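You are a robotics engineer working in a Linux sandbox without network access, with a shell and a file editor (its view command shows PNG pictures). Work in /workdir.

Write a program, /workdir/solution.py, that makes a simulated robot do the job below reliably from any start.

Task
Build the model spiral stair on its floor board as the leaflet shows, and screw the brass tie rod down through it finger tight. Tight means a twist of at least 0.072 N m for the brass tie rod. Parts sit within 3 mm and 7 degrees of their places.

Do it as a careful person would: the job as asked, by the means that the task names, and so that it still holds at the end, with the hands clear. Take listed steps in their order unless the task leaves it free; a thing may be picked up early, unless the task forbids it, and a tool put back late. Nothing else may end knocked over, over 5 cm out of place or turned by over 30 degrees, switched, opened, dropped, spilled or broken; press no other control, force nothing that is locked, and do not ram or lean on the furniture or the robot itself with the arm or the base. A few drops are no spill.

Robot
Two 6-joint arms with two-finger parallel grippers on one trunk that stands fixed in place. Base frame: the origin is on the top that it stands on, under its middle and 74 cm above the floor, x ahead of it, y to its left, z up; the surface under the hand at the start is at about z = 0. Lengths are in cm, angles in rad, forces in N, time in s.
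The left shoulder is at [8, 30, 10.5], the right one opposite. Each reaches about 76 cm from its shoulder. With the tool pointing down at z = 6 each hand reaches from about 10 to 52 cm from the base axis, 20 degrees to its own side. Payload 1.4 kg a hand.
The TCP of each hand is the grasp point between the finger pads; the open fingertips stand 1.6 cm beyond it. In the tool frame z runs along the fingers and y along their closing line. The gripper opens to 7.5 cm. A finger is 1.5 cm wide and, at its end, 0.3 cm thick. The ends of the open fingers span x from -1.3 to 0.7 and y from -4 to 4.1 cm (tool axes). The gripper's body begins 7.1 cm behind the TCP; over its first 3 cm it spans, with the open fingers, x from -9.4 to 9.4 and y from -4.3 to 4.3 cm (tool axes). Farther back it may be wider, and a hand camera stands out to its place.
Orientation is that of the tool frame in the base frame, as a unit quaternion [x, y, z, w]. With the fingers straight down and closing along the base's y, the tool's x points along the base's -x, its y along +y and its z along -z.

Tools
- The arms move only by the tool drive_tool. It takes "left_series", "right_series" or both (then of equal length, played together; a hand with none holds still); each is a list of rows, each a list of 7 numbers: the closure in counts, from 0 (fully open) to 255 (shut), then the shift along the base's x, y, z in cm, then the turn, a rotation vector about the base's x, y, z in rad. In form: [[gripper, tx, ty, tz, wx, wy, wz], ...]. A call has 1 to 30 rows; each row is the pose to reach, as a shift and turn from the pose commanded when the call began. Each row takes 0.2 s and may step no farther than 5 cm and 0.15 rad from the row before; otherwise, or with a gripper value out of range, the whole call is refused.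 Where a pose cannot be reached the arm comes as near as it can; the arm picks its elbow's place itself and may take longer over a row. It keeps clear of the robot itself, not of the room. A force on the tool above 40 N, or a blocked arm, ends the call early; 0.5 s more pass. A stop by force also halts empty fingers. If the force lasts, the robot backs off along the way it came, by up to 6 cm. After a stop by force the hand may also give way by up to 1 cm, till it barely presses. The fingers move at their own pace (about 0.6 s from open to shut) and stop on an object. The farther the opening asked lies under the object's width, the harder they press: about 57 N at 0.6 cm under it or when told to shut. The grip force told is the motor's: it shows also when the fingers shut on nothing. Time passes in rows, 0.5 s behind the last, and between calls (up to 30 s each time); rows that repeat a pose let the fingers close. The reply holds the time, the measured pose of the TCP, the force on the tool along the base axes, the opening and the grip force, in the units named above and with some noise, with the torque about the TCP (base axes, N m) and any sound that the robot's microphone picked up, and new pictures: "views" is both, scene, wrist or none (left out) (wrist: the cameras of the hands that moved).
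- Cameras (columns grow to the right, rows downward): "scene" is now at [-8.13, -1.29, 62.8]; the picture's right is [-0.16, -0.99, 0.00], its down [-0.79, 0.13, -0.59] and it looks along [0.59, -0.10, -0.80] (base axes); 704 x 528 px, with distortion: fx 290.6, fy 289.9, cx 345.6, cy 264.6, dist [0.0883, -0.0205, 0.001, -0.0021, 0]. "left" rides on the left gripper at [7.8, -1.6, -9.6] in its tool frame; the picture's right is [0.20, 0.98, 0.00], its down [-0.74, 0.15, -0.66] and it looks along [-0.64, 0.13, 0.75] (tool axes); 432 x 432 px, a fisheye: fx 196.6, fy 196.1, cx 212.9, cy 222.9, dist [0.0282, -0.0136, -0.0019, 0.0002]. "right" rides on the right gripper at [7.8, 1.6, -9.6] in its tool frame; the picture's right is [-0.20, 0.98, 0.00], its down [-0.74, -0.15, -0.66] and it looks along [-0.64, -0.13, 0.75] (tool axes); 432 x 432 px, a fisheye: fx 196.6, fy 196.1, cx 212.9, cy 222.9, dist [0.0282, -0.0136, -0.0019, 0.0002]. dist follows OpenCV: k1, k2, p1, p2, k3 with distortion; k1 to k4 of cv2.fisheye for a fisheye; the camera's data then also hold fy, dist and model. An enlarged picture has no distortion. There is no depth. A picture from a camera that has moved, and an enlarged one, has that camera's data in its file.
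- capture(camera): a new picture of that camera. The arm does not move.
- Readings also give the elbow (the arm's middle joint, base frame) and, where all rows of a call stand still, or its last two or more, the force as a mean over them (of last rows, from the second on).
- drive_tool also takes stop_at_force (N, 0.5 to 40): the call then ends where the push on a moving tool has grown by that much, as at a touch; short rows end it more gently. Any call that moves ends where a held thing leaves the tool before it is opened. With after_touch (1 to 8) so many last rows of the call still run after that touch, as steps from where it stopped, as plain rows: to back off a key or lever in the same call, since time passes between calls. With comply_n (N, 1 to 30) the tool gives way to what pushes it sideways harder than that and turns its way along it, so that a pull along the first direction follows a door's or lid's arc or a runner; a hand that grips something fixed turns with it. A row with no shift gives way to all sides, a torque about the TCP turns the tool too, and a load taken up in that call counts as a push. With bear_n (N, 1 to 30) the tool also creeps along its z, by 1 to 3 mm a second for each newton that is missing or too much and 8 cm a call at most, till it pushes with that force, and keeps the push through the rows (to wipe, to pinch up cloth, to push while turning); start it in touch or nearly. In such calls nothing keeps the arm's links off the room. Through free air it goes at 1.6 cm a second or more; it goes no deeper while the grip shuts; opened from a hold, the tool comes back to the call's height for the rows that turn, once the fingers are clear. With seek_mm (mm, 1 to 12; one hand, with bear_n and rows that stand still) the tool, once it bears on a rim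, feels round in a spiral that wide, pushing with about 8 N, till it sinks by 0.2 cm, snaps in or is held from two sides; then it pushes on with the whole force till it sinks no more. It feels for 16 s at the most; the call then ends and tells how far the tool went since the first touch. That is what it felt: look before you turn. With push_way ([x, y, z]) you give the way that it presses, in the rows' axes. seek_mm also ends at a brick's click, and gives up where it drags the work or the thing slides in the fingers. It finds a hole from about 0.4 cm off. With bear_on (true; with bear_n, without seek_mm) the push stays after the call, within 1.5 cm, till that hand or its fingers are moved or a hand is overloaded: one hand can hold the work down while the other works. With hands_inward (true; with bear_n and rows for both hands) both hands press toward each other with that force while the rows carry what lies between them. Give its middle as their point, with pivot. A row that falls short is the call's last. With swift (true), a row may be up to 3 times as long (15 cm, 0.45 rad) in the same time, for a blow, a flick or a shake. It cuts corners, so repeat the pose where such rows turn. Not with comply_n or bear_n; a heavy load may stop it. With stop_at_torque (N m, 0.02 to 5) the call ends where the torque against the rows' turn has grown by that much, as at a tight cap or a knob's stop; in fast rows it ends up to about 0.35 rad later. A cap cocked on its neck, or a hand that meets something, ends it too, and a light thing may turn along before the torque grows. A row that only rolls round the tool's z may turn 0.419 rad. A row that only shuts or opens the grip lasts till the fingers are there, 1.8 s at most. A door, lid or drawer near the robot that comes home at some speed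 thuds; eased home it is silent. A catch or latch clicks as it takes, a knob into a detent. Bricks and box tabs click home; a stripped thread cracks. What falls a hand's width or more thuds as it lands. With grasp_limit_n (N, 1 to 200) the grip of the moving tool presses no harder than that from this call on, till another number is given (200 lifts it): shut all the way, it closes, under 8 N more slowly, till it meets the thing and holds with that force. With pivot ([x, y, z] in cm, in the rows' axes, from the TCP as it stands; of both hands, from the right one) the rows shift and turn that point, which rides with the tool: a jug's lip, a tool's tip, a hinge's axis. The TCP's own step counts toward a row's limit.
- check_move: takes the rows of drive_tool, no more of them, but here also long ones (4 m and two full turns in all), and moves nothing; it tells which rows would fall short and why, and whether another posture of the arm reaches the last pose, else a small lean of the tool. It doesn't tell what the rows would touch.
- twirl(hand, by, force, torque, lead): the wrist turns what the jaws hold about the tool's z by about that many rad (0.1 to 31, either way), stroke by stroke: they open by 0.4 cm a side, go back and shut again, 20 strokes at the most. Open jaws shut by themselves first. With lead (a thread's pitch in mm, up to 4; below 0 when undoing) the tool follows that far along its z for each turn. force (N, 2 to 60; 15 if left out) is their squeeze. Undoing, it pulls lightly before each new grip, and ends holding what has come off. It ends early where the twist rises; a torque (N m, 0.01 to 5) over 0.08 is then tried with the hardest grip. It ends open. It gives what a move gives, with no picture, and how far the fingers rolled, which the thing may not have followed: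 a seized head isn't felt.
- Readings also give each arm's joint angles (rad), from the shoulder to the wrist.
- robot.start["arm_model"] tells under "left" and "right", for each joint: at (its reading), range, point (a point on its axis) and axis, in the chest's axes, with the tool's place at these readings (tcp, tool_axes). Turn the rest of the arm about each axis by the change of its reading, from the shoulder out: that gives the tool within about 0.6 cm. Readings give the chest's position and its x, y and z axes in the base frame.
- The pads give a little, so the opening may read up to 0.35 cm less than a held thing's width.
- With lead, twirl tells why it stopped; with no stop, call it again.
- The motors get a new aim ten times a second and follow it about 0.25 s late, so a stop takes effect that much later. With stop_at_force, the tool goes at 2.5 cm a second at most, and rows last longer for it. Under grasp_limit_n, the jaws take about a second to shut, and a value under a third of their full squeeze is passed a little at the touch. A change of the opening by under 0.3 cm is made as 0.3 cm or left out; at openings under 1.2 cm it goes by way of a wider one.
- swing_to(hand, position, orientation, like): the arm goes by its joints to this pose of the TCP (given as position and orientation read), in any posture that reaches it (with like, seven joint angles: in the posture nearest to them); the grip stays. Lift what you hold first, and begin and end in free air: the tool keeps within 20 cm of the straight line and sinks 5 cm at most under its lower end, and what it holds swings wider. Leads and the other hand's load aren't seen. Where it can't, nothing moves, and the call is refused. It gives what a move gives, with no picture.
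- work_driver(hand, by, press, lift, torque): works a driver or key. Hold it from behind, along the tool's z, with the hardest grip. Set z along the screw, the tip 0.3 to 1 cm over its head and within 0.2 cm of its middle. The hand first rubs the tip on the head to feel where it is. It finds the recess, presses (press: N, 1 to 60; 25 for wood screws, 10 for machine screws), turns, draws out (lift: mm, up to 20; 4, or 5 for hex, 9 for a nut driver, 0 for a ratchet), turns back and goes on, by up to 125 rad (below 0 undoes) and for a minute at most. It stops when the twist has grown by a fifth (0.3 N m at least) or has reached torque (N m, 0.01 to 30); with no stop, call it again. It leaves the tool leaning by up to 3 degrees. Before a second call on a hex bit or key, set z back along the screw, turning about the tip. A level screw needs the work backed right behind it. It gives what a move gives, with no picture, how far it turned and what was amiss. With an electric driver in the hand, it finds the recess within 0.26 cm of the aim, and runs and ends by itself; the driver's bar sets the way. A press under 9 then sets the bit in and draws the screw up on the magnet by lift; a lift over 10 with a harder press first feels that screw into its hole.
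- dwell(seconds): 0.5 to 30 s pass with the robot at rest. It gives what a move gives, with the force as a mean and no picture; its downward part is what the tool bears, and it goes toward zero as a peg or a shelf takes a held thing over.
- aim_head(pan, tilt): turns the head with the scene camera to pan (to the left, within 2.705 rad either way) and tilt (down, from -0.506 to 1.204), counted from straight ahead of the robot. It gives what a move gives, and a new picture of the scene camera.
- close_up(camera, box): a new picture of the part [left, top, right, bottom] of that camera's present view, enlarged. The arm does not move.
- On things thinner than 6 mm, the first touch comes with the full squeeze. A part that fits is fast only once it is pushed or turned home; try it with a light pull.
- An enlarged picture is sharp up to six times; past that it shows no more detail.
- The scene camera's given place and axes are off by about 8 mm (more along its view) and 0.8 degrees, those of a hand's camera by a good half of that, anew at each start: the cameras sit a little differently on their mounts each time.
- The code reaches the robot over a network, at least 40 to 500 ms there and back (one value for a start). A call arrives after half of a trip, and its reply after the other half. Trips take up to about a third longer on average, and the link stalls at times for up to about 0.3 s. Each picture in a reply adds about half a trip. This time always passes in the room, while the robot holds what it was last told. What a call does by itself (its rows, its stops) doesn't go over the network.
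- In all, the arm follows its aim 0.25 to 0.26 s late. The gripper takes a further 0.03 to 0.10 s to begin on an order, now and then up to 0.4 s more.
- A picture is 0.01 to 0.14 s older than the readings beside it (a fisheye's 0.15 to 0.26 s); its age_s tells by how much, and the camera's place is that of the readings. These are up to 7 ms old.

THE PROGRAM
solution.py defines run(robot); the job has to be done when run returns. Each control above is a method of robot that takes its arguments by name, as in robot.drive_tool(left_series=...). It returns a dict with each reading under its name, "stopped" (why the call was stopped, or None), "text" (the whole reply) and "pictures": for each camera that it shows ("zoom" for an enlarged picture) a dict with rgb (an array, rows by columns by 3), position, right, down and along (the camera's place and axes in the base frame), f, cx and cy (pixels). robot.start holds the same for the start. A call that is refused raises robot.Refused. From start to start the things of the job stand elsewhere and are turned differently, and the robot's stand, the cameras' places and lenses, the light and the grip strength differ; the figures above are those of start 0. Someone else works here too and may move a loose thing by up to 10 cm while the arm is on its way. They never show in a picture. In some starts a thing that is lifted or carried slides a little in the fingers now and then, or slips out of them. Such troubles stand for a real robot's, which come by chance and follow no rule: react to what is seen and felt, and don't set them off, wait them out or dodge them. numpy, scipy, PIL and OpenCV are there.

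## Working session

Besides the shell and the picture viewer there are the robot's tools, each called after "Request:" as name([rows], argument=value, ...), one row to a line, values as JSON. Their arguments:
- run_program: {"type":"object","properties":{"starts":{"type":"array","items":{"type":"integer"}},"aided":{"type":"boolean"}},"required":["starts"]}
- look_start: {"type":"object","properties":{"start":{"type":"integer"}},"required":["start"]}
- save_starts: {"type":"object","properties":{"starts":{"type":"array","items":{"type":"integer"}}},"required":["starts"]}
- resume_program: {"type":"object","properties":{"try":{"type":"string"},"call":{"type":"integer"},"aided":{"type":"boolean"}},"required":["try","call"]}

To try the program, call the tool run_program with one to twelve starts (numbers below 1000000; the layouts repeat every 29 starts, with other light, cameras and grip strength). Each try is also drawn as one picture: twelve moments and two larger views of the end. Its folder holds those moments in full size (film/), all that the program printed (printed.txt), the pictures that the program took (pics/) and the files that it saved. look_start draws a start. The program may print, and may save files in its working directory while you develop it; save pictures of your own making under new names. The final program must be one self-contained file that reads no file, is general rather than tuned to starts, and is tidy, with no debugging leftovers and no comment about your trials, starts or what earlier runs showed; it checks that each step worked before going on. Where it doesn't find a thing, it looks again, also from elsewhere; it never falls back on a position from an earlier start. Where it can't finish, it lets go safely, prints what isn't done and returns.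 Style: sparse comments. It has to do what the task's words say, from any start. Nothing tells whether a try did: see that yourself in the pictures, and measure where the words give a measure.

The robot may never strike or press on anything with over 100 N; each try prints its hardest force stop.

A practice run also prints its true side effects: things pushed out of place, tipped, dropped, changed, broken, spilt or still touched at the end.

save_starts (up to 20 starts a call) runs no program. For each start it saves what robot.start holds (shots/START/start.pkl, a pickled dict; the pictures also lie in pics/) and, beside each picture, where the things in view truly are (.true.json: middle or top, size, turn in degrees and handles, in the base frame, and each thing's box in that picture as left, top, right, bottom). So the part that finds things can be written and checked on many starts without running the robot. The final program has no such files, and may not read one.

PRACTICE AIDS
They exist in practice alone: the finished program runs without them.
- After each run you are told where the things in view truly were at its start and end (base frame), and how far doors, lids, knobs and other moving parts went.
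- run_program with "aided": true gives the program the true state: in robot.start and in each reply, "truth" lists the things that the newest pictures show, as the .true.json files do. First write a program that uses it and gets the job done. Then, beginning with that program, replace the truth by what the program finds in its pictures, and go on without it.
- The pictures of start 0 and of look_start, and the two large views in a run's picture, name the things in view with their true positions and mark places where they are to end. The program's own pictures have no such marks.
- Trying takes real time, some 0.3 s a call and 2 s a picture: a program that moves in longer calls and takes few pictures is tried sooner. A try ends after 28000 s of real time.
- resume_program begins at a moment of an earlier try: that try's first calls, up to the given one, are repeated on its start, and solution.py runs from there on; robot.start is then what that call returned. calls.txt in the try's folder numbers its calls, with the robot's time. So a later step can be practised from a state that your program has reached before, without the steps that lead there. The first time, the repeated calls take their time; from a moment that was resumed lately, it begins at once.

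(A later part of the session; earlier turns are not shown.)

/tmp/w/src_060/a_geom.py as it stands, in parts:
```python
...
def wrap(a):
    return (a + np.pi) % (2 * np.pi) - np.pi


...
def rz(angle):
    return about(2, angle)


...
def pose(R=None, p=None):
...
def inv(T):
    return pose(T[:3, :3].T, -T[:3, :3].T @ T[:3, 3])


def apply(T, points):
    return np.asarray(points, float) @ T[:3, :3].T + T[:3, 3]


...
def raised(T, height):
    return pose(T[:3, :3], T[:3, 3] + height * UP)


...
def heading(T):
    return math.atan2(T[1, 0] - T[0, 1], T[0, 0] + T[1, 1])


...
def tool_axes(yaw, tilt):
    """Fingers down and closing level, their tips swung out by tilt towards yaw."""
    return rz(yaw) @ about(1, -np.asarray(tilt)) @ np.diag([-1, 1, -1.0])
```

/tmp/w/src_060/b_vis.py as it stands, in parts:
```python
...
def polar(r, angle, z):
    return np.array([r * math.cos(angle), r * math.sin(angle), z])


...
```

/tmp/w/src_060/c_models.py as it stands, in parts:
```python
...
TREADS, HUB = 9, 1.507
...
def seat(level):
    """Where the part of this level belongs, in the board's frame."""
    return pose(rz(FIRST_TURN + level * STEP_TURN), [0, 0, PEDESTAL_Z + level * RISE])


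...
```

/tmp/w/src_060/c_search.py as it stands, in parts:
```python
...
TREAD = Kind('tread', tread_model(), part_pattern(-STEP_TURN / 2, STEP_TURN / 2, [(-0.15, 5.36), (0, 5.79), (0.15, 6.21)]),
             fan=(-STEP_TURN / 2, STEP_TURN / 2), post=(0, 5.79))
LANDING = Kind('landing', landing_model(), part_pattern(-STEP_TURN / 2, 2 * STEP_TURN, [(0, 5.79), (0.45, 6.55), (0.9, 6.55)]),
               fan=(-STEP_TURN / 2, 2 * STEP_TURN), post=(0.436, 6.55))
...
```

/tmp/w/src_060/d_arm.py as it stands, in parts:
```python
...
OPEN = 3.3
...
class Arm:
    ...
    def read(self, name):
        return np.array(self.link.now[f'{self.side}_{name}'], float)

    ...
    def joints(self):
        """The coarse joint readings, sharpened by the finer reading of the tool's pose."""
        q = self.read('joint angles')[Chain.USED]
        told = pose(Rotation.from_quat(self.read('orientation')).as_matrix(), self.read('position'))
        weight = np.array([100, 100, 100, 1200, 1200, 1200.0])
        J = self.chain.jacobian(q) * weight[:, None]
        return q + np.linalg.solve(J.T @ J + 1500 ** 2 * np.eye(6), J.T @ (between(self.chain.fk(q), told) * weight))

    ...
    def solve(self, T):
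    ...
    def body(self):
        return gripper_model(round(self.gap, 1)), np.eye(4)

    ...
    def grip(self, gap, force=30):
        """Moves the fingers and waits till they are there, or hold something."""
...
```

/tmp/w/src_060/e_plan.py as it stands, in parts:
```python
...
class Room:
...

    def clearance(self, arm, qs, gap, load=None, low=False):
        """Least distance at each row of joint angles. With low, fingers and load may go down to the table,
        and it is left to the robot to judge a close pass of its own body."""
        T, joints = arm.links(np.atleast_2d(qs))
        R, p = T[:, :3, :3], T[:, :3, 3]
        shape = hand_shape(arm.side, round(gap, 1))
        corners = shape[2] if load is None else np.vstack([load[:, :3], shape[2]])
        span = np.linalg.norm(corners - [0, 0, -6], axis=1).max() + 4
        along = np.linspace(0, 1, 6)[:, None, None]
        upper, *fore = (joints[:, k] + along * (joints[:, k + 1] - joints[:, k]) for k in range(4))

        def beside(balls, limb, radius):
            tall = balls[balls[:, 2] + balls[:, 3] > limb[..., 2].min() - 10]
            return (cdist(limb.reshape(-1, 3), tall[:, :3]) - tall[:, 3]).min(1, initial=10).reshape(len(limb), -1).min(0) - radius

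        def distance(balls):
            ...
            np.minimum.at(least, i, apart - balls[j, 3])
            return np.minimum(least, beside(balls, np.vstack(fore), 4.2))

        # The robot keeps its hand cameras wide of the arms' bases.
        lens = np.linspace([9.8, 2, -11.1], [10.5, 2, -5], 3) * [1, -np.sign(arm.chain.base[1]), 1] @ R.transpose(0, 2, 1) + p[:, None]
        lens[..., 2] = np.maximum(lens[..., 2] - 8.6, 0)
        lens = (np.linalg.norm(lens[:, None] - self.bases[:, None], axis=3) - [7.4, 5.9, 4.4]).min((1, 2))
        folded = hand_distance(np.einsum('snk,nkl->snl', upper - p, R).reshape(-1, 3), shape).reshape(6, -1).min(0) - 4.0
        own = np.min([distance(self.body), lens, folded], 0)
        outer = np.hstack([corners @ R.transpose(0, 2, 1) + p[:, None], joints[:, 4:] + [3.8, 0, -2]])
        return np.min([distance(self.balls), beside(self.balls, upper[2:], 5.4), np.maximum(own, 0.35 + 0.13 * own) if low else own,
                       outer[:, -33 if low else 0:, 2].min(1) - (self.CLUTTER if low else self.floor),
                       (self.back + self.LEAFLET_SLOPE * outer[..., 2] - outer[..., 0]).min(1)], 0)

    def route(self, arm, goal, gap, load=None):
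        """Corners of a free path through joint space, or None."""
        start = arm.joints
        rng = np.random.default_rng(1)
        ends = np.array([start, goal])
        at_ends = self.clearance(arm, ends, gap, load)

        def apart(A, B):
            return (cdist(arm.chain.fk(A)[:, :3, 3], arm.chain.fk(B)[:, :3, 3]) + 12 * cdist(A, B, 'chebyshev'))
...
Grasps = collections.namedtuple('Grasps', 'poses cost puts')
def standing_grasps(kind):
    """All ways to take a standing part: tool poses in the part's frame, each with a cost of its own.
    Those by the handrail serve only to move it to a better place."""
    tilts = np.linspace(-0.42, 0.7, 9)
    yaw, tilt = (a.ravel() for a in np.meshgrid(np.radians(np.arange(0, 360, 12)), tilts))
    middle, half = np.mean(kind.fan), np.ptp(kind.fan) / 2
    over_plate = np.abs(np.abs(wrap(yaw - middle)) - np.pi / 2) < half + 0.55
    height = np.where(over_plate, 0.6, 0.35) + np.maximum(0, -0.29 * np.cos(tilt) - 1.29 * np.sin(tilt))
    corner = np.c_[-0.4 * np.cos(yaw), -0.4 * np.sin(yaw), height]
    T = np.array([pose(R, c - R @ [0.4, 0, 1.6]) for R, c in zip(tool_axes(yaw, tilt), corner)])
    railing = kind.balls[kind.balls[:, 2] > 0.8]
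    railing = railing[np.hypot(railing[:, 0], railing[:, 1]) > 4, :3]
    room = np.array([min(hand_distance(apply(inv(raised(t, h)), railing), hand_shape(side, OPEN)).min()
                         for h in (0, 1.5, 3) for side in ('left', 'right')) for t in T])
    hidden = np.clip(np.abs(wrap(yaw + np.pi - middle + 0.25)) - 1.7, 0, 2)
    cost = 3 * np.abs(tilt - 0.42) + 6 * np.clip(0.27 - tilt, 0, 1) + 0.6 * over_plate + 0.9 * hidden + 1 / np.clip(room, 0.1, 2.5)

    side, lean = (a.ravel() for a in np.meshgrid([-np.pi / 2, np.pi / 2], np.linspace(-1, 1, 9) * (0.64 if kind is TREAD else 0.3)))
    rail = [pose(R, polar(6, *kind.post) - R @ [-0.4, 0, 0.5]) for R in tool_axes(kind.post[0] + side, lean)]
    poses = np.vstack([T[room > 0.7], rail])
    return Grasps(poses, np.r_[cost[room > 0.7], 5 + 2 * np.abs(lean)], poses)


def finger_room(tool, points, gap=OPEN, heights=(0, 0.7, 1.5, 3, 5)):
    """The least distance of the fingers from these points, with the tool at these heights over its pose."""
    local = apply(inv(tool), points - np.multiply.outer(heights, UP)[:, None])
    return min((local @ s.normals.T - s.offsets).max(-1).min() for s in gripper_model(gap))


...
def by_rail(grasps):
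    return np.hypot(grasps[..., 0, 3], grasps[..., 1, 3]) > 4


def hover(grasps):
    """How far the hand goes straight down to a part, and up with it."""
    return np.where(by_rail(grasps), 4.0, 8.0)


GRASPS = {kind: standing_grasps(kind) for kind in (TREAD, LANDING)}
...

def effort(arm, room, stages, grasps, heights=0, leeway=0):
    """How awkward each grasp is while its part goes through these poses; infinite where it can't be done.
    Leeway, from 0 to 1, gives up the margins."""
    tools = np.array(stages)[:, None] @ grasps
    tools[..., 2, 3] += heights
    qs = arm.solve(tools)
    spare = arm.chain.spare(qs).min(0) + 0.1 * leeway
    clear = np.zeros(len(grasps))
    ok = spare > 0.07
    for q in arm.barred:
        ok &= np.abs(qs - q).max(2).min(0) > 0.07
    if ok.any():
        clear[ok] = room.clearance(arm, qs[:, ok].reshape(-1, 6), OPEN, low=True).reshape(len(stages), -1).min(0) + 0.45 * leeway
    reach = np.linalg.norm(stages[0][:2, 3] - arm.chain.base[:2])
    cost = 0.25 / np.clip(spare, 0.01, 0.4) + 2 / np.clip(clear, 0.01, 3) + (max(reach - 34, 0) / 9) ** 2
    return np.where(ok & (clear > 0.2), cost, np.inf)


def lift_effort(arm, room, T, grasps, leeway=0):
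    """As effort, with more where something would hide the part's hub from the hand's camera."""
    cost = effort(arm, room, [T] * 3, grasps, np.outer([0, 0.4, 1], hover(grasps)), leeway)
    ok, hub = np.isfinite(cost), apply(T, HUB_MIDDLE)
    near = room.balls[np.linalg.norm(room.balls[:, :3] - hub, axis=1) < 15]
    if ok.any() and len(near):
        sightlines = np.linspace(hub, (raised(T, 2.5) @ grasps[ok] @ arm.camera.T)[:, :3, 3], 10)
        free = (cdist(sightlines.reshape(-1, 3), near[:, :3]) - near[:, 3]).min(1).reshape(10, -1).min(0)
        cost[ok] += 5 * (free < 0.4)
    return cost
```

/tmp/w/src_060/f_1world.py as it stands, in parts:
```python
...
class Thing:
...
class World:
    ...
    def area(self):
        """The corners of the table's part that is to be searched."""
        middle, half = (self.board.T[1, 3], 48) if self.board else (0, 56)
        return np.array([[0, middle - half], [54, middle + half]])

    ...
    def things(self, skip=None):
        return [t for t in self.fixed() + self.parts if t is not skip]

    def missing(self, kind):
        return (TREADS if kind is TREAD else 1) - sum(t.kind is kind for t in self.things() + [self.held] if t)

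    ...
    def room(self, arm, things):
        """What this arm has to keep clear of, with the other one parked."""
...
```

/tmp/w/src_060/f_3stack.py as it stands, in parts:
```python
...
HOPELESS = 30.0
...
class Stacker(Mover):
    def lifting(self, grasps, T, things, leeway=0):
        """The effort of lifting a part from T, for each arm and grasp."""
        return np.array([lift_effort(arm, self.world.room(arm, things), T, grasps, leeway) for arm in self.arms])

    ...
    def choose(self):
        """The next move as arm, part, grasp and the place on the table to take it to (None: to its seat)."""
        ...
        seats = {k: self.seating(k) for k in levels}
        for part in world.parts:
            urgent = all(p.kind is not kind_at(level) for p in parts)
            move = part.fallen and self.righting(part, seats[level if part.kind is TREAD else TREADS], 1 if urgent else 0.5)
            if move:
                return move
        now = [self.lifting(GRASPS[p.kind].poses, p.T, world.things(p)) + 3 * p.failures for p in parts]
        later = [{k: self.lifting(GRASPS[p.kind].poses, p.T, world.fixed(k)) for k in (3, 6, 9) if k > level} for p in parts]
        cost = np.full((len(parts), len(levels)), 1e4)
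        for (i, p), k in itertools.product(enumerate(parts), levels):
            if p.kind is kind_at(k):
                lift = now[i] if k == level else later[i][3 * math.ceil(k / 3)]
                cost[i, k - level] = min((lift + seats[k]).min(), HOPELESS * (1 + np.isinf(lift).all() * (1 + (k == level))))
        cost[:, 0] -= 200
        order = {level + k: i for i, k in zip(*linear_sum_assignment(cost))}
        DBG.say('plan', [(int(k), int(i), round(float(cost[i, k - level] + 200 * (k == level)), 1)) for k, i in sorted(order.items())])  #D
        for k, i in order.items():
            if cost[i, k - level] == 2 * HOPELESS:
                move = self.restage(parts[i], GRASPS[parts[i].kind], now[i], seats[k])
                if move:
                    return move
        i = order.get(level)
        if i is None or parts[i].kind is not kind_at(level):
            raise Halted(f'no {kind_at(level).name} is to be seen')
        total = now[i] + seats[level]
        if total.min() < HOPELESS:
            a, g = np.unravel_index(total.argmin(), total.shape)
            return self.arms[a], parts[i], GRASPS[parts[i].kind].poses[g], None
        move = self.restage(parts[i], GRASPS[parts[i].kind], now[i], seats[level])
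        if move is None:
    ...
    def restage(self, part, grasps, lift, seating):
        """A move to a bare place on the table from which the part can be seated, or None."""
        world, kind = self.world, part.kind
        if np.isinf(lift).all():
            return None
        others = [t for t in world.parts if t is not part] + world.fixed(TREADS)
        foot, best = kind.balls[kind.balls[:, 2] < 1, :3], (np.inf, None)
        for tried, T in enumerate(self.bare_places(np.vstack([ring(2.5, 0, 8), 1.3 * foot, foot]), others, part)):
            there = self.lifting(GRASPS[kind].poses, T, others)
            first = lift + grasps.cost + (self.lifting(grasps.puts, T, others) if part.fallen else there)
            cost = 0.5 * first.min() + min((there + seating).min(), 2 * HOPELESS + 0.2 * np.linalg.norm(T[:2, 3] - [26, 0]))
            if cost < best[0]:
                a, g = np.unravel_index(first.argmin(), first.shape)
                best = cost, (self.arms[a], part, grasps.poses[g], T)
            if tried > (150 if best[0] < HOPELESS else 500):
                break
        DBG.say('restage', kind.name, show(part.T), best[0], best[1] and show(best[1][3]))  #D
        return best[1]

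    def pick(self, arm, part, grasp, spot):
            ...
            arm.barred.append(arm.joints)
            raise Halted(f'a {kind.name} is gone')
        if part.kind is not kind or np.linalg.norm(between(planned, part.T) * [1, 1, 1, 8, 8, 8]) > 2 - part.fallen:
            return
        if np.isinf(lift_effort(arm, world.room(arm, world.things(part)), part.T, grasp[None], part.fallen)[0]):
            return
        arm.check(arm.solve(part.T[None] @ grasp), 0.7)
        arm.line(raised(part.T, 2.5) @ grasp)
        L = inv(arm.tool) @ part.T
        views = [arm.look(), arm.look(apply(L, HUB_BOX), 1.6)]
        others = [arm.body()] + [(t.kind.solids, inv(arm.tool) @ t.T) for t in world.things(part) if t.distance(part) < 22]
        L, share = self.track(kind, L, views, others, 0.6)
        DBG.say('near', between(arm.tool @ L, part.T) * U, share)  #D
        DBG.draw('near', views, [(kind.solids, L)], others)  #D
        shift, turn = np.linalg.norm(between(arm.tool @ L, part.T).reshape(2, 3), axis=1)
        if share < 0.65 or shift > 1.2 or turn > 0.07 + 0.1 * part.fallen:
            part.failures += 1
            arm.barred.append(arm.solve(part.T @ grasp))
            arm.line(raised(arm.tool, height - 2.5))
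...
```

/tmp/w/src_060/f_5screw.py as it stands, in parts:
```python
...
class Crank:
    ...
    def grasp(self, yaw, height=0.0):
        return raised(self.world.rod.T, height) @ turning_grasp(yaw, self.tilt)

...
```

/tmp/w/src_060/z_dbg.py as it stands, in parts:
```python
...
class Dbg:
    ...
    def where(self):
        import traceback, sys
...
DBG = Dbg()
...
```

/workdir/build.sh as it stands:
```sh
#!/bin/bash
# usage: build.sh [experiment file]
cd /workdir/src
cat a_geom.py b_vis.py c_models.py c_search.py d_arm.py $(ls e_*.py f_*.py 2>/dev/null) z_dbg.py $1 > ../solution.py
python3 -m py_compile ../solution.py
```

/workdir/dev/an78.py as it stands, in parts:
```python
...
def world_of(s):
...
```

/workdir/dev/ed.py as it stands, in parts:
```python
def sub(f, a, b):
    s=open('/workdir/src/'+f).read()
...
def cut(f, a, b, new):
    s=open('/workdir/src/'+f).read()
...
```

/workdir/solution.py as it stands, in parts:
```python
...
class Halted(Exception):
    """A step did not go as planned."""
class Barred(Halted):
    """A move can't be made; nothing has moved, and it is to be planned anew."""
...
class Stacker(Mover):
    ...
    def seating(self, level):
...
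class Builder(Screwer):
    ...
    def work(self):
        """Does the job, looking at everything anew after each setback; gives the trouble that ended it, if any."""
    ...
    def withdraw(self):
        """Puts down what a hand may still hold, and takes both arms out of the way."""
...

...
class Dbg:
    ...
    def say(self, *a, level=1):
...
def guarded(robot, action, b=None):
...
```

```bash
cd /workdir; python3 - <<'E'
exec(open('/workdir/dev/ed.py').read())
f='e_plan.py'
sub(f,'''    def clearance(self, arm, qs, gap, load=None, low=False):
        """Least distance at each row of joint angles. With low, fingers and load may go down to the table,
        and it is left to the robot to judge a close pass of its own body."""
''','''    def clearance(self, arm, qs, gap, load=None):
        return self.distances(arm, qs, gap, load).min(0)

    def distances(self, arm, qs, gap, load=None, low=False):
        """The least distances from other things and from the robot itself, at each row of joint angles.
        With low, fingers and load may go down to the table."""
''')
cut(f,"        own = np.min([distance(self.body), lens, folded], 0)\n","    def route(",'''        outer = np.hstack([corners @ R.transpose(0, 2, 1) + p[:, None], joints[:, 4:] + [3.8, 0, -2]])
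        others = [distance(self.balls), beside(self.balls, upper[2:], 5.4),
                  outer[:, -33 if low else 0:, 2].min(1) - (self.CLUTTER if low else self.floor),
                  (self.back + self.LEAFLET_SLOPE * outer[..., 2] - outer[..., 0]).min(1)]
        return np.array([np.min(others, 0), np.min([distance(self.body), lens, folded], 0)])

''')
cut(f,"    side, lean = (a.ravel()","def finger_room",'''    leans = np.linspace(-1, 1, 9) * (0.64 if kind is TREAD else 0.3)
    side, lean, skew = (a.ravel() for a in np.meshgrid([-np.pi / 2, np.pi / 2], leans, np.linspace(-0.2, 0.2, 5)))
    rail = [pose(R, polar(6, *kind.post) - R @ [-0.4, 0, 0.5]) for R in tool_axes(kind.post[0] + side + skew, lean)]
    puts = [inv(squaring(kind, grasp)) @ grasp for grasp in rail]
    hub, cost = T[room > 0.7], np.r_[cost[room > 0.7], 5 + 2 * np.abs(lean) + 15 * np.abs(skew)]
    return Grasps(np.vstack([hub, rail]), cost, np.vstack([hub, puts]))


def squaring(kind, grasp):
    """How a standing part turns about its post as the fingers shut on its handrail."""
    post, R = polar(6, *kind.post), rz(wrap(2 * (math.atan2(grasp[1, 1], grasp[0, 1]) - kind.post[0])) / 2)
    return pose(R, post - R @ post)


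''')
cut(f,"def effort(arm","def lift_effort",'''def effort(arm, room, stages, grasps, heights=0, leeway=0, shyness=8):
    """How awkward each grasp is while its part goes through these poses; infinite where it can't be done. Leeway, from 0 to 1,
    gives up the margins. Shyness weighs a close pass of the robot itself, which the robot judges by its readings alone."""
    tools = np.array(stages)[:, None] @ grasps
    tools[..., 2, 3] += heights
    qs = arm.solve(tools)
    spare = arm.chain.spare(qs).min(0) + 0.1 * leeway
    clear, own = np.zeros((2, len(grasps)))
    ok = spare > 0.07
    for q in arm.barred:
        ok &= np.abs(qs - q).max(2).min(0) > 0.07
    if ok.any():
        clear[ok], own[ok] = room.distances(arm, qs[:, ok].reshape(-1, 6), OPEN, low=True).reshape(2, len(stages), -1).min(1)
    clear = np.minimum(clear + 0.45 * leeway, own + 0.5)
    reach = np.linalg.norm(stages[0][:2, 3] - arm.chain.base[:2])
    cost = 0.25 / np.clip(spare, 0.01, 0.4) + 2 / np.clip(clear, 0.01, 3) + (max(reach - 34, 0) / 9) ** 2
    return np.where(ok & (clear > 0.2), cost + shyness * np.maximum(1.8 - own, 0), np.inf)


''')
sub(f,"np.outer([0, 0.4, 1], hover(grasps)), leeway)","np.outer([0, 0.4, 1], hover(grasps)), leeway, 50)")
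f='f_3stack.py'
sub(f,"        cost = np.full((len(parts), len(levels)), 1e4)\n","        cost, pressing = np.full((len(parts), len(levels)), 1e4), set()\n")
sub(f,"(1 + (k == level))))\n","(1 + (k == level))))\n                if cost[i, k - level] >= HOPELESS and lift.min() > now[i].min() + 3:\n                    pressing.add((k, i))\n")
cut(f,"        for k, i in order.items():\n            if cost[i, k - level] == 2","        i = order.get(level)",'''        for k, i in pressing.intersection(order.items()):
            move = self.restage(parts[i], GRASPS[parts[i].kind], now[i], seats[k])
            if move:
                return move
''')
sub(f,'''            there = self.lifting(GRASPS[kind].poses, T, others)
            first = lift + grasps.cost + (self.lifting(grasps.puts, T, others) if part.fallen else there)
            cost = 0.5 * first.min() + min((there + seating).min(), 2 * HOPELESS + 0.2 * np.linalg.norm(T[:2, 3] - [26, 0]))
''','''            first = lift + grasps.cost + self.lifting(grasps.puts, T, others)
            second = self.lifting(GRASPS[kind].poses, T, others) + seating
            cost = 0.5 * first.min() + min(second.min(), 2 * HOPELESS + 0.2 * np.linalg.norm(T[:2, 3] - [26, 0]))
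''')
sub(f,'''        L = inv(arm.tool) @ part.T
        arm.grip(0)
''','''        if by_rail(grasp) and not part.fallen:
            turn = squaring(kind, grasp)
            part.T, grasp = part.T @ turn, inv(turn) @ grasp
        L = inv(arm.tool) @ part.T
        arm.grip(0)
''')
E
cat > dev/an86.py <<'E'
exec(open('/workdir/dev/an78.py').read().split("if __name__")[0])
import time
for kind in (TREAD,LANDING):
    G=GRASPS[kind]; r=by_rail(G.poses)
    print(kind.name,len(G.cost),r.sum(),'min open room %.2f'%min(finger_room(T,kind.skin) for T in G.poses[r]),'puts skew',max(abs(heading(squaring(kind,T))) for T in G.puts[r]),np.unique(np.round([heading(squaring(kind,T)) for T in G.poses[r]],3)))
DBG.level=0
for s in range(29):
    b=world_of(s); w=b.world; t0=time.time()
    def places(foot,others,own=None):
        taken=np.vstack([t.balls for t in others])[:,:2]
        for x,y,turn in b.rng.uniform([10,w.area[0,1]+8,-np.pi],[w.back-4,w.area[1,1]-8,np.pi],(3000,3)):
            T=pose(rz(turn),[x,y,0])
            if cdist(apply(T,foot)[:,:2],taken).min()>2: yield T
    b.bare_places=places; w.back=44
    if w.missing(TREAD) or w.missing(LANDING) or w.rod is None:
        for k in range(max(w.missing(TREAD),0)): w.parts.append(Thing(TREAD,pose(None,[40,-20-10*k if w.board.T[1,3]>0 else 20+10*k,0])))
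        if w.missing(LANDING): w.parts.append(Thing(LANDING,pose(None,[30,-25 if w.board.T[1,3]>0 else 25,0])))
    out=[]; worst=9
    try:
      for n in range(16):
        if len(w.stack)>TREADS: break
        arm,part,g,spot=b.choose()
        own=w.room(arm,w.things(part)).distances(arm,arm.solve(np.array([raised(part.T,h)@g for h in (0,2,4)])),OPEN,low=True)[1].min(); worst=min(worst,own)
        if spot is None: w.parts.remove(part); w.stack.append(seat(len(w.stack)))
        else:
            out.append('L%d %s %s(%.0f,%.0f) skew %.1f own %.1f'%(len(w.stack),arm.side[0],'rail' if by_rail(g) else 'hub',*part.T[:2,3],heading(squaring(part.kind,g))*by_rail(g),own)); part.T=spot
    except Halted as e: out.append(str(e))
    print(s,len(w.stack),'worst own %.1f'%worst,out,'%.0fs'%(time.time()-t0),flush=True)
E
timeout 570 python3 dev/an86.py
```

```text
tread 289 90 min open room 1.00 puts skew 0.0 [-0.2 -0.1  0.   0.1  0.2]
landing 249 90 min open room 0.46 puts skew 0.0 [-0.2 -0.1  0.   0.1  0.2]
0 10 worst own 1.9 [] 26s
1 10 worst own 2.1 [] 23s
2 10 worst own 1.9 [] 21s
3 10 worst own 2.7 [] 22s
4 10 worst own 2.5 [] 24s
5 10 worst own 2.7 [] 22s
6 10 worst own 2.1 [] 21s
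7 10 worst own 1.8 [] 23s
8 10 worst own 2.1 ['L4 r rail(13,-24) skew 0.1 own 2.2'] 51s
9 10 worst own 2.1 [] 20s
10 10 worst own 2.0 ['L9 r hub(47,-6) skew 0.0 own 4.0'] 29s
11 10 worst own 2.7 ['L8 r rail(15,-25) skew 0.0 own 2.7'] 51s
12 10 worst own 2.0 ['L9 l hub(45,10) skew 0.0 own 4.0'] 36s
13 10 worst own 2.5 [] 20s
14 10 worst own 2.4 [] 21s
15 10 worst own 1.4 [] 19s
16 10 worst own 1.9 ['L4 l rail(12,22) skew -0.1 own 1.9', 'L9 l hub(24,3) skew 0.0 own 4.0'] 77s
17 10 worst own 1.9 [] 19s
```

```bash
cd /workdir; cp /tmp/w/final_060.py solution.py; diff -r /tmp/w/src_060 src -x 'x_*' -x '__pycache__'; pgrep -af an86
```

```text
diff -r -x 'x_*' -x __pycache__ /tmp/w/src_060/e_plan.py src/e_plan.py
32,34c32,37
<     def clearance(self, arm, qs, gap, load=None, low=False):
<         """Least distance at each row of joint angles. With low, fingers and load may go down to the table,
<         and it is left to the robot to judge a close pass of its own body."""
---
>     def clearance(self, arm, qs, gap, load=None):
>         return self.distances(arm, qs, gap, load).min(0)
> 
>     def distances(self, arm, qs, gap, load=None, low=False):
>         """The least distances from other things and from the robot itself, at each row of joint angles.
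>         With low, fingers and load may go down to the table."""
62d64
<         own = np.min([distance(self.body), lens, folded], 0)
64,66c66,69
<         return np.min([distance(self.balls), beside(self.balls, upper[2:], 5.4), np.maximum(own, 0.35 + 0.13 * own) if low else own,
<                        outer[:, -33 if low else 0:, 2].min(1) - (self.CLUTTER if low else self.floor),
<                        (self.back + self.LEAFLET_SLOPE * outer[..., 2] - outer[..., 0]).min(1)], 0)
---
>         others = [distance(self.balls), beside(self.balls, upper[2:], 5.4),
>                   outer[:, -33 if low else 0:, 2].min(1) - (self.CLUTTER if low else self.floor),
>                   (self.back + self.LEAFLET_SLOPE * outer[..., 2] - outer[..., 0]).min(1)]
>         return np.array([np.min(others, 0), np.min([distance(self.body), lens, folded], 0)])
135,138c138,149
<     side, lean = (a.ravel() for a in np.meshgrid([-np.pi / 2, np.pi / 2], np.linspace(-1, 1, 9) * (0.64 if kind is TREAD else 0.3)))
<     rail = [pose(R, polar(6, *kind.post) - R @ [-0.4, 0, 0.5]) for R in tool_axes(kind.post[0] + side, lean)]
<     poses = np.vstack([T[room > 0.7], rail])
<     return Grasps(poses, np.r_[cost[room > 0.7], 5 + 2 * np.abs(lean)], poses)
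---
>     leans = np.linspace(-1, 1, 9) * (0.64 if kind is TREAD else 0.3)
>     side, lean, skew = (a.ravel() for a in np.meshgrid([-np.pi / 2, np.pi / 2], leans, np.linspace(-0.2, 0.2, 5)))
>     rail = [pose(R, polar(6, *kind.post) - R @ [-0.4, 0, 0.5]) for R in tool_axes(kind.post[0] + side + skew, lean)]
>     puts = [inv(squaring(kind, grasp)) @ grasp for grasp in rail]
>     hub, cost = T[room > 0.7], np.r_[cost[room > 0.7], 5 + 2 * np.abs(lean) + 15 * np.abs(skew)]
>     return Grasps(np.vstack([hub, rail]), cost, np.vstack([hub, puts]))
> 
> 
> def squaring(kind, grasp):
>     """How a standing part turns about its post as the fingers shut on its handrail."""
>     post, R = polar(6, *kind.post), rz(wrap(2 * (math.atan2(grasp[1, 1], grasp[0, 1]) - kind.post[0])) / 2)
>     return pose(R, post - R @ post)
189,191c200,202
< def effort(arm, room, stages, grasps, heights=0, leeway=0):
<     """How awkward each grasp is while its part goes through these poses; infinite where it can't be done.
<     Leeway, from 0 to 1, gives up the margins."""
---
> def effort(arm, room, stages, grasps, heights=0, leeway=0, shyness=8):
>     """How awkward each grasp is while its part goes through these poses; infinite where it can't be done. Leeway, from 0 to 1,
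>     gives up the margins. Shyness weighs a close pass of the robot itself, which the robot judges by its readings alone."""
196c207
<     clear = np.zeros(len(grasps))
---
>     clear, own = np.zeros((2, len(grasps)))
201c212,213
<         clear[ok] = room.clearance(arm, qs[:, ok].reshape(-1, 6), OPEN, low=True).reshape(len(stages), -1).min(0) + 0.45 * leeway
---
>         clear[ok], own[ok] = room.distances(arm, qs[:, ok].reshape(-1, 6), OPEN, low=True).reshape(2, len(stages), -1).min(1)
>     clear = np.minimum(clear + 0.45 * leeway, own + 0.5)
204c216
<     return np.where(ok & (clear > 0.2), cost, np.inf)
---
>     return np.where(ok & (clear > 0.2), cost + shyness * np.maximum(1.8 - own, 0), np.inf)
209c221
<     cost = effort(arm, room, [T] * 3, grasps, np.outer([0, 0.4, 1], hover(grasps)), leeway)
---
>     cost = effort(arm, room, [T] * 3, grasps, np.outer([0, 0.4, 1], hover(grasps)), leeway, 50)
diff -r -x 'x_*' -x __pycache__ /tmp/w/src_060/f_3stack.py src/f_3stack.py
40c40
<         cost = np.full((len(parts), len(levels)), 1e4)
---
>         cost, pressing = np.full((len(parts), len(levels)), 1e4), set()
44a45,46
>                 if cost[i, k - level] >= HOPELESS and lift.min() > now[i].min() + 3:
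>                     pressing.add((k, i))
48,52c50,53
<         for k, i in order.items():
<             if cost[i, k - level] == 2 * HOPELESS:
<                 move = self.restage(parts[i], GRASPS[parts[i].kind], now[i], seats[k])
<                 if move:
<                     return move
---
>         for k, i in pressing.intersection(order.items()):
>             move = self.restage(parts[i], GRASPS[parts[i].kind], now[i], seats[k])
>             if move:
>                 return move
102,104c103,105
<             there = self.lifting(GRASPS[kind].poses, T, others)
<             first = lift + grasps.cost + (self.lifting(grasps.puts, T, others) if part.fallen else there)
<             cost = 0.5 * first.min() + min((there + seating).min(), 2 * HOPELESS + 0.2 * np.linalg.norm(T[:2, 3] - [26, 0]))
---
>             first = lift + grasps.cost + self.lifting(grasps.puts, T, others)
>             second = self.lifting(GRASPS[kind].poses, T, others) + seating
>             cost = 0.5 * first.min() + min(second.min(), 2 * HOPELESS + 0.2 * np.linalg.norm(T[:2, 3] - [26, 0]))
145a147,149
>         if by_rail(grasp) and not part.fallen:
>             turn = squaring(kind, grasp)
>             part.T, grasp = part.T @ turn, inv(turn) @ grasp
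```

```bash
cd /workdir; sed -i 's/hover(grasps)), leeway, 50)/hover(grasps)), leeway, 100)/' src/e_plan.py; sed -i 's/^for s in range(29):/for s in map(int,sys.argv[1:]):/' dev/an86.py; export OMP_NUM_THREADS=1 OPENBLAS_NUM_THREADS=1; (timeout 550 python3 dev/an86.py 15 18 19 20 21 22 > /tmp/w/a.txt 2>&1 &  timeout 550 python3 dev/an86.py 23 24 25 26 27 28 > /tmp/w/b.txt 2>&1; wait); tail -n +3 /tmp/w/a.txt /tmp/w/b.txt
```

```text
==> /tmp/w/a.txt <==
15 10 worst own 2.0 ['L1 l rail(8,17) skew 0.2 own 2.0'] 64s
18 10 worst own 1.8 ['L6 l rail(7,43) skew 0.1 own 2.3'] 62s
19 10 worst own 2.3 [] 13s
20 10 worst own 2.4 [] 24s
21 10 worst own 2.2 [] 26s
22 10 worst own 2.1 ['L8 r hub(40,-14) skew -0.0 own 4.0', 'L9 r hub(50,-13) skew -0.0 own 4.0'] 73s

==> /tmp/w/b.txt <==
23 10 worst own 2.0 [] 25s
24 10 worst own 2.7 [] 14s
25 10 worst own 1.9 [] 17s
26 10 worst own 2.2 ['L6 l rail(16,35) skew -0.2 own 2.2'] 55s
27 10 worst own 2.1 [] 25s
28 10 worst own 2.1 [] 27s
```

```bash
cd /workdir; cat > src/x_exp28.py <<'E'
def run(robot):
    DBG.patience = 4
    def action(b):
        w = b.world
        near = lambda p: min(np.linalg.norm(p.T[:2, 3] - c) for c in ([13.5, -24], [15, -24.7], [8, 17.3], [12, 22], [7, 42.7], [16, 34.6]))
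        def choose():
            part = min(w.parts, key=near)
            if near(part) > 2.5:
                w.done = True
                raise Barred('done')
            G = GRASPS[part.kind]
            move = b.restage(part, G, b.lifting(G.poses, part.T, w.things(part)) + 30 * ~by_rail(G.poses), b.seating(4))
            if move is None: raise Halted('no move')
            DBG.say('skew', heading(squaring(part.kind, move[2])))
            return move
        b.choose = choose
        print(b.work()); b.withdraw()
    guarded(robot, action)
E
./build.sh x_exp28.py; python3 dev/undef.py solution.py | grep -v "unused local"
```

```text
unused globals ['Resumed', 'load_state', 'os', 'run', 'standing_grasps']
unused methods []
```

Request:
run_program(starts=[189,192,37,45,113,40], aided=true)

```text
start 189: the program ran to its end; ended at 610 s after 218 calls; force stops 0; side effects: none; picture: runs/063_start189/film.png
truly, at the start (base frame, cm): stair floor board middle [29.7, 13.8, 3.2], turned -97.0 degrees; stair tread middle [43.6, 27.8, 3.3], turned -82.0 degrees; stair tread middle [10.8, -0.4, 3.3], turned -99.0 degrees; stair tread middle [34.3, 29.2, 3.3], turned -41.0 degrees; stair tread middle [44.1, 9.7, 3.3], turned -100.0 degrees; stair tread middle [5.4, 17.1, 3.3], turned -176.0 degrees; stair tread middle [32.7, -5.8, 3.3], turned 86.0 degrees; stair tread middle [32.3, -16.9, 3.3], turned 176.0 degrees; stair tread middle [25.0, 29.6, 3.3], turned -54.0 degrees; stair landing middle [50.0, -6.0, 3.4], turned -102.0 degrees; brass tie rod middle [25.4, 39.1, 9.6], turned 90.0 degrees; red doll t-shirt middle [35.8, -37.8, 2.0], its own corners (two of the hem, then the upper outer ends) [[31.4, -35.7, 0.1], [34.6,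 -36.1, 0.2], [29.6, -34.8, 0.3], [38.9, -43.2, 0.1]], the middle of its top edge [36.6, -30.9, 0.2], 28% lying open; leaflet middle [62.4, 14.0, 13.3], turned -90.0 degrees; fire log pack middle [35.0, 55.0, 0.9], turned -82.0 degrees; brick panel pack middle [24.5, 55.0, 0.8], turned -10.0 degrees; brown card box right lid wing middle [32.5, 65.9, 0.2], turned to 0.0 degrees (shut 90.0, open 0.0)
truly, at the end (base frame, cm): stair floor board middle [29.7, 13.8, 3.2], turned -97.0 degrees; stair tread middle [43.6, 27.8, 3.3], turned -82.0 degrees; stair tread middle [10.8, -0.4, 3.3], turned -99.0 degrees; stair tread middle [34.3, 29.2, 3.3], turned -41.0 degrees; stair tread middle [44.1, 9.7, 3.3], turned -100.0 degrees; stair tread middle [42.2, 43.0, 3.3], turned 16.0 degrees; stair tread middle [32.7, -5.8, 3.3], turned 86.0 degrees; stair tread middle [15.3, 38.8, 3.3], turned -173.0 degrees; stair tread middle [32.3, -16.9, 3.3], turned 176.0 degrees; stair tread middle [25.0, 29.6, 3.3], turned -54.0 degrees; stair landing middle [50.0, -6.0, 3.4], turned -102.0 degrees; brass tie rod middle [25.4, 39.1, 9.6], turned 90.0 degrees; brick panel pack middle [24.5, 55.0, 0.8], turned -10.0 degrees; fire log pack middle [35.0, 55.0, 0.9], turned -82.0 degrees; brown card box right side middle [14.8, 64.8, 0.2], turned to -0.0 degrees (shut 90.0, open 0.0); brown card box right lid wing middle [32.5, 65.9, 0.2], turned to 0.0 degrees (shut 90.0, open 0.0)
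truly, parts that move: brown card box right lid wing turns from 90 (shut) to 0 (open) degrees: 0 at the start, 0 to 0 on the way, 0 at the end; brown card box right back ear turns from 90 (shut) to 0 (open) degrees: 0 at the start, 0 to 0 on the way, 0 at the end; brown card box right side turns from 90 (shut) to 0 (open) degrees: -0 at the start, -0 to -0 on the way, -0 at the end; brown card box right front ear turns from 90 (shut) to 0 (open) degrees: -0 at the start, -0 to -0 on the way, -0 at the end
None
real 1883 cpu 1418 stack 0 tight False twist False 0 ['the arm fell short', 'the arm fell short', 'the arm fell short']

start 192: the program ran to its end; ended at 136 s after 65 calls; force stops 0; side effects: none; picture: runs/063_start192/film.png
truly, at the start (base frame, cm): stair floor board middle [29.8, 16.9, 3.2], turned -83.0 degrees; stair tread middle [9.6, 42.3, 3.3], turned -10.0 degrees; stair tread middle [27.3, -1.5, 3.3], turned 150.0 degrees; stair tread middle [43.6, 58.0, 3.3], turned 122.0 degrees; stair tread middle [11.8, 7.9, 3.3], turned -151.0 degrees; stair tread middle [35.5, 41.7, 3.3], turned 169.0 degrees; stair tread middle [14.1, 21.3, 3.3], turned 70.0 degrees; stair tread middle [34.4, 34.2, 3.3], turned 150.0 degrees; stair tread middle [46.4, 18.1, 3.3], turned 71.0 degrees; stair tread middle [25.0, 35.9, 3.3], turned 40.0 degrees; stair landing middle [37.5, -3.9, 3.4], turned -68.0 degrees; brass tie rod middle [25.4, 49.1, 9.6], turned 90.0 degrees; red doll t-shirt middle [35.8, -27.8, 2.0], its own corners (two of the hem, then the upper outer ends) [[31.4, -25.7, 0.1], [34.6, -26.1, 0.2], [29.6, -24.8, 0.3], [38.9, -33.2, 0.1]], the middle of its top edge [36.6, -20.9, 0.2], 28% lying open; leaflet middle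 [62.7, 32.1, 13.3], turned -91.0 degrees; folded red doll t-shirt middle [35.3, -62.7, 1.0], turned -91.0 degrees; folded red doll t-shirt middle [34.5, -63.0, 3.0], turned -89.0 degrees
truly, at the end (base frame, cm): stair floor board middle [29.8, 16.9, 3.2], turned -83.0 degrees; stair tread middle [37.5, 52.3, 3.3], turned 42.0 degrees; stair tread middle [27.3, -1.5, 3.3], turned 150.0 degrees; stair tread middle [43.6, 58.0, 3.3], turned 122.0 degrees; stair tread middle [11.8, 7.9, 3.3], turned -151.0 degrees; stair tread middle [35.5, 41.7, 3.3], turned 169.0 degrees; stair tread middle [14.1, 21.3, 3.3], turned 70.0 degrees; stair tread middle [34.4, 34.2, 3.3], turned 150.0 degrees; stair tread middle [46.4, 18.1, 3.3], turned 71.0 degrees; stair tread middle [25.0, 35.9, 3.3], turned 40.0 degrees; stair landing middle [37.5, -3.9, 3.4], turned -68.0 degrees; brass tie rod middle [25.3, 48.9, 9.6], turned 121.0 degrees; brick panel pack middle [24.5, 65.0, 0.8], turned -10.0 degrees; folded red doll t-shirt middle [34.5, -63.0, 3.0], turned -89.0 degrees; folded red doll t-shirt middle [35.3, -62.7, 1.0], turned -91.0 degrees; fire log pack middle [35.0, 65.0, 0.9], turned -82.0 degrees
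truly, parts that move: brown card box right back ear turns from 90 (shut) to 0 (open) degrees: 0 at the start, 0 to 0 on the way, 0 at the end; brown card box right front ear turns from 90 (shut) to 0 (open) degrees: -0 at the start, -0 to -0 on the way, -0 at the end; brown card box right lid wing turns from 90 (shut) to 0 (open) degrees: 0 at the start, 0 to 0 on the way, 0 at the end
None
real 224 cpu 51 stack 0 tight False twist False 0 []

start 37: the program ran to its end; ended at 92 s after 55 calls; force stops 0; side effects: none; picture: runs/063_start37/film.png
truly, at the start (base frame, cm): stair floor board middle [30.8, -8.4, 3.2], turned -87.0 degrees; stair tread middle [15.9, 21.7, 3.3], turned 101.0 degrees; stair tread middle [15.6, -25.5, 3.3], turned -34.0 degrees; stair tread middle [47.3, 1.6, 3.3], turned 147.0 degrees; stair tread middle [37.6, 9.4, 3.3], turned 79.0 degrees; stair tread middle [46.4, -9.9, 3.3], turned -118.0 degrees; stair tread middle [35.8, -25.6, 3.3], turned -90.0 degrees; stair tread middle [41.8, 19.8, 3.3], turned 139.0 degrees; stair tread middle [43.7, -23.7, 3.3], turned -64.0 degrees; stair tread middle [21.3, 8.3, 3.3], turned -38.0 degrees; stair landing middle [26.3, -31.4, 3.4], turned 36.0 degrees; brass tie rod middle [25.4, 19.1, 9.6], turned 90.0 degrees; fire log pack middle [35.0, 35.0, 0.9], turned -82.0 degrees; brick panel pack middle [24.5, 35.0, 0.8], turned -10.0 degrees; brown card box right lid wing middle [32.5, 45.9, 0.2], turned to 0.0 degrees (shut 90.0, open 0.0); brown card box right back ear middle [23.8, 44.8, 0.2], turned to 0.0 degrees (shut 90.0, open 0.0)
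truly, at the end (base frame, cm): stair floor board middle [30.8, -8.4, 3.2], turned -87.0 degrees; stair tread middle [15.9, 21.7, 3.3], turned 101.0 degrees; stair tread middle [26.5, -46.2, 3.3], turned -164.0 degrees; stair tread middle [47.3, 1.6, 3.3], turned 147.0 degrees; stair tread middle [37.6, 9.4, 3.3], turned 79.0 degrees; stair tread middle [46.4, -9.9, 3.3], turned -118.0 degrees; stair tread middle [35.8, -25.6, 3.3], turned -90.0 degrees; stair tread middle [41.8, 19.8, 3.3], turned 139.0 degrees; stair tread middle [43.7, -23.7, 3.3], turned -64.0 degrees; stair tread middle [21.3, 8.3, 3.3], turned -38.0 degrees; stair landing middle [26.3, -31.4, 3.4], turned 36.0 degrees; brass tie rod middle [25.4, 19.1, 9.6], turned 90.0 degrees; brown card box back wall middle [23.8, 55.0, 0.2], turned to -0.0 degrees (shut 90.0, open 0.0); brown card box middle [14.8, 55.0, 0.2], turned -90.0 degrees; brown card box right back ear middle [23.8, 44.8, 0.2], turned to 0.0 degrees (shut 90.0, open 0.0); brown card box lid middle [32.3, 55.0, 0.2], turned to -0.0 degrees (shut 90.0, open 0.0)
truly, parts that move: brown card box right lid wing turns from 90 (shut) to 0 (open) degrees: 0 at the start, 0 to 0 on the way, 0 at the end; brown card box right back ear turns from 90 (shut) to 0 (open) degrees: 0 at the start, 0 to 0 on the way, 0 at the end; brown card box back wall turns from 90 (shut) to 0 (open) degrees: -0 at the start, -0 to -0 on the way, -0 at the end; brown card box lid turns from 90 (shut) to 0 (open) degrees: -0 at the start, -0 to -0 on the way, -0 at the end
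None
real 199 cpu 54 stack 0 tight False twist False 0 []

start 45: the program ran to its end; ended at 115 s after 65 calls; force stops 0; side effects: none; picture: runs/063_start45/film.png
truly, at the start (base frame, cm): stair floor board middle [31.4, 33.4, 3.2], turned -85.0 degrees; stair tread middle [14.6, 23.1, 3.3], turned 20.0 degrees; stair tread middle [35.0, 4.5, 3.3], turned 134.0 degrees; stair tread middle [9.7, 52.4, 3.3], turned 169.0 degrees; stair tread middle [32.7, 13.3, 3.3], turned -18.0 degrees; stair tread middle [20.9, 50.8, 3.3], turned -74.0 degrees; stair tread middle [12.0, 14.7, 3.3], turned -177.0 degrees; stair tread middle [27.4, 50.0, 3.3], turned -87.0 degrees; stair tread middle [44.8, 26.9, 3.3], turned 92.0 degrees; stair tread middle [41.8, 49.0, 3.3], turned 55.0 degrees; stair landing middle [22.6, 6.3, 3.4], turned 71.0 degrees; brass tie rod middle [25.4, 59.1, 9.6], turned 90.0 degrees; red doll t-shirt middle [35.8, -17.8, 2.0], its own corners (two of the hem, then the upper outer ends) [[31.4, -15.7, 0.1], [34.6, -16.1, 0.2], [29.6, -14.8, 0.3], [38.9, -23.2, 0.1]], the middle of its top edge [36.6, -10.9, 0.2], 28% lying open; leaflet middle [62.4, 34.0, 13.3], turned -90.0 degrees; folded red doll t-shirt middle [34.5, -53.0, 3.0], turned -89.0 degrees; folded red doll t-shirt middle [35.3, -52.7, 1.0], turned -91.0 degrees
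truly, at the end (base frame, cm): stair floor board middle [31.4, 33.4, 3.2], turned -85.0 degrees; stair tread middle [19.9, 16.4, 3.3], turned 131.0 degrees; stair tread middle [35.0, 4.5, 3.3], turned 134.0 degrees; stair tread middle [9.7, 52.4, 3.3], turned 169.0 degrees; stair tread middle [32.7, 13.3, 3.3], turned -18.0 degrees; stair tread middle [20.9, 50.8, 3.3], turned -74.0 degrees; stair tread middle [12.0, 14.7, 3.3], turned -177.0 degrees; stair tread middle [27.4, 50.0, 3.3], turned -87.0 degrees; stair tread middle [44.8, 26.9, 3.3], turned 92.0 degrees; stair tread middle [41.8, 49.0, 3.3], turned 55.0 degrees; stair landing middle [22.6, 6.3, 3.4], turned 71.0 degrees; brass tie rod middle [25.4, 59.1, 9.6], turned 90.0 degrees; folded red doll t-shirt middle [34.5, -53.0, 3.0], turned -89.0 degrees; folded red doll t-shirt middle [35.3, -52.7, 1.0], turned -91.0 degrees; brick panel pack middle [24.5, 75.0, 0.8], turned -10.0 degrees; brown card box right back ear middle [23.8, 84.8, 0.2], turned to 0.0 degrees (shut 90.0, open 0.0)
truly, parts that move: brown card box right lid wing turns from 90 (shut) to 0 (open) degrees: 0 at the start, 0 to 0 on the way, 0 at the end; brown card box right back ear turns from 90 (shut) to 0 (open) degrees: 0 at the start, 0 to 0 on the way, 0 at the end
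None
real 193 cpu 37 stack 0 tight False twist False 0 []

start 113: the program ran to its end; ended at 134 s after 65 calls; force stops 0; side effects: none; picture: runs/063_start113/film.png
truly, at the start (base frame, cm): stair floor board middle [32.5, 22.2, 3.2], turned -88.0 degrees; stair tread middle [47.8, 48.1, 3.3], turned 130.0 degrees; stair tread middle [11.8, 13.4, 3.3], turned 157.0 degrees; stair tread middle [24.4, 35.1, 3.3], turned 173.0 degrees; stair tread middle [15.6, 37.1, 3.3], turned 99.0 degrees; stair tread middle [47.4, 19.6, 3.3], turned -141.0 degrees; stair tread middle [36.5, 40.9, 3.3], turned -55.0 degrees; stair tread middle [13.4, 48.1, 3.3], turned -34.0 degrees; stair tread middle [23.5, 5.6, 3.3], turned -53.0 degrees; stair tread middle [15.3, 56.8, 3.3], turned -156.0 degrees; stair landing middle [40.9, 4.9, 3.4], turned 3.0 degrees; brass tie rod middle [25.4, 49.1, 9.6], turned 90.0 degrees; red doll t-shirt middle [35.8, -27.8, 2.0], its own corners (two of the hem, then the upper outer ends) [[31.4, -25.7, 0.1], [34.6, -26.1, 0.2], [29.6, -24.8, 0.3], [38.9, -33.2, 0.1]], the middle of its top edge [36.6, -20.9, 0.2], 28% lying open; brick panel pack middle [24.5, 65.0, 0.8], turned -10.0 degrees; brown card box right side middle [14.8, 74.8, 0.2], turned to -0.0 degrees (shut 90.0, open 0.0); brown card box right back ear middle [23.8, 74.8, 0.2], turned to 0.0 degrees (shut 90.0, open 0.0)
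truly, at the end (base frame, cm): stair floor board middle [32.5, 22.2, 3.2], turned -88.0 degrees; stair tread middle [47.8, 48.1, 3.3], turned 130.0 degrees; stair tread middle [11.8, 13.4, 3.3], turned 157.0 degrees; stair tread middle [24.4, 35.1, 3.3], turned 173.0 degrees; stair tread middle [14.6, 2.6, 3.3], turned -80.0 degrees; stair tread middle [47.4, 19.6, 3.3], turned -141.0 degrees; stair tread middle [36.5, 40.9, 3.3], turned -55.0 degrees; stair tread middle [13.4, 48.1, 3.3], turned -34.0 degrees; stair tread middle [23.5, 5.6, 3.3], turned -53.0 degrees; stair tread middle [15.3, 56.8, 3.3], turned -156.0 degrees; stair landing middle [40.9, 4.9, 3.4], turned 3.0 degrees; brass tie rod middle [25.4, 49.1, 9.6], turned 90.0 degrees; folded red doll t-shirt middle [34.5, -63.0, 3.0], turned -89.0 degrees; folded red doll t-shirt middle [35.3, -62.7, 1.0], turned -91.0 degrees; fire log pack middle [35.0, 65.0, 0.9], turned -82.0 degrees; red doll t-shirt middle [35.8, -27.8, 2.0], its own corners (two of the hem, then the upper outer ends) [[31.4, -25.7, 0.1], [34.6, -26.1, 0.2], [29.6, -24.8, 0.3], [38.9, -33.2, 0.1]], the middle of its top edge [36.6, -20.9, 0.2], 28% lying open
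truly, parts that move: brown card box right side turns from 90 (shut) to 0 (open) degrees: -0 at the start, -0 to -0 on the way, -0 at the end; brown card box right back ear turns from 90 (shut) to 0 (open) degrees: 0 at the start, 0 to 0 on the way, 0 at the end
None
real 219 cpu 43 stack 0 tight False twist False 0 []

start 40: the program ran to its end; ended at 164 s after 84 calls; force stops 0; side effects: none; picture: runs/063_start40/film.png
truly, at the start (base frame, cm): stair floor board middle [32.5, -8.0, 3.2], turned -90.0 degrees; stair tread middle [42.9, 21.2, 3.3], turned 34.0 degrees; stair tread middle [17.8, -14.8, 3.3], turned -178.0 degrees; stair tread middle [31.4, 7.7, 3.3], turned 34.0 degrees; stair tread middle [34.5, -24.9, 3.3], turned 144.0 degrees; stair tread middle [41.5, 9.1, 3.3], turned -4.0 degrees; stair tread middle [32.0, -38.3, 3.3], turned -122.0 degrees; stair tread middle [21.3, 9.4, 3.3], turned 121.0 degrees; stair tread middle [17.2, -26.2, 3.3], turned -36.0 degrees; stair tread middle [16.5, -4.3, 3.3], turned 161.0 degrees; stair landing middle [48.0, -18.1, 3.4], turned -141.0 degrees; brass tie rod middle [25.4, 19.1, 9.6], turned 90.0 degrees; fire log pack middle [35.0, 35.0, 0.9], turned -82.0 degrees; brick panel pack middle [24.5, 35.0, 0.8], turned -10.0 degrees; brown card box right lid wing middle [32.5, 45.9, 0.2], turned to 0.0 degrees (shut 90.0, open 0.0); brown card box right back ear middle [23.8, 44.8, 0.2], turned to 0.0 degrees (shut 90.0, open 0.0)
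truly, at the end (base frame, cm): stair floor board middle [32.5, -8.0, 3.2], turned -90.0 degrees; stair tread middle [42.9, 21.2, 3.3], turned 34.0 degrees; stair tread middle [17.8, -14.8, 3.3], turned -178.0 degrees; stair tread middle [31.4, 7.7, 3.3], turned 34.0 degrees; stair tread middle [34.5, -24.9, 3.3], turned 144.0 degrees; stair tread middle [41.5, 9.1, 3.3], turned -4.0 degrees; stair tread middle [32.0, -38.3, 3.3], turned -122.0 degrees; stair tread middle [21.3, 9.4, 3.3], turned 121.0 degrees; stair tread middle [19.6, -44.5, 3.3], turned -163.0 degrees; stair tread middle [16.5, -4.3, 3.3], turned 161.0 degrees; stair landing middle [48.0, -18.1, 3.4], turned -141.0 degrees; brass tie rod middle [25.4, 19.1, 9.6], turned 90.0 degrees; brown card box back wall middle [23.8, 55.0, 0.2], turned to -0.0 degrees (shut 90.0, open 0.0); brown card box right back ear middle [23.8, 44.8, 0.2], turned to 0.0 degrees (shut 90.0, open 0.0); brown card box middle [14.8, 55.0, 0.2], turned -90.0 degrees; brown card box lid middle [32.3, 55.0, 0.2], turned to -0.0 degrees (shut 90.0, open 0.0)
truly, parts that move: brown card box right lid wing turns from 90 (shut) to 0 (open) degrees: 0 at the start, 0 to 0 on the way, 0 at the end; brown card box right back ear turns from 90 (shut) to 0 (open) degrees: 0 at the start, 0 to 0 on the way, 0 at the end; brown card box back wall turns from 90 (shut) to 0 (open) degrees: -0 at the start, -0 to -0 on the way, -0 at the end; brown card box lid turns from 90 (shut) to 0 (open) degrees: -0 at the start, -0 to -0 on the way, -0 at the end
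None
real 282 cpu 81 stack 0 tight False twist False 0 []
```

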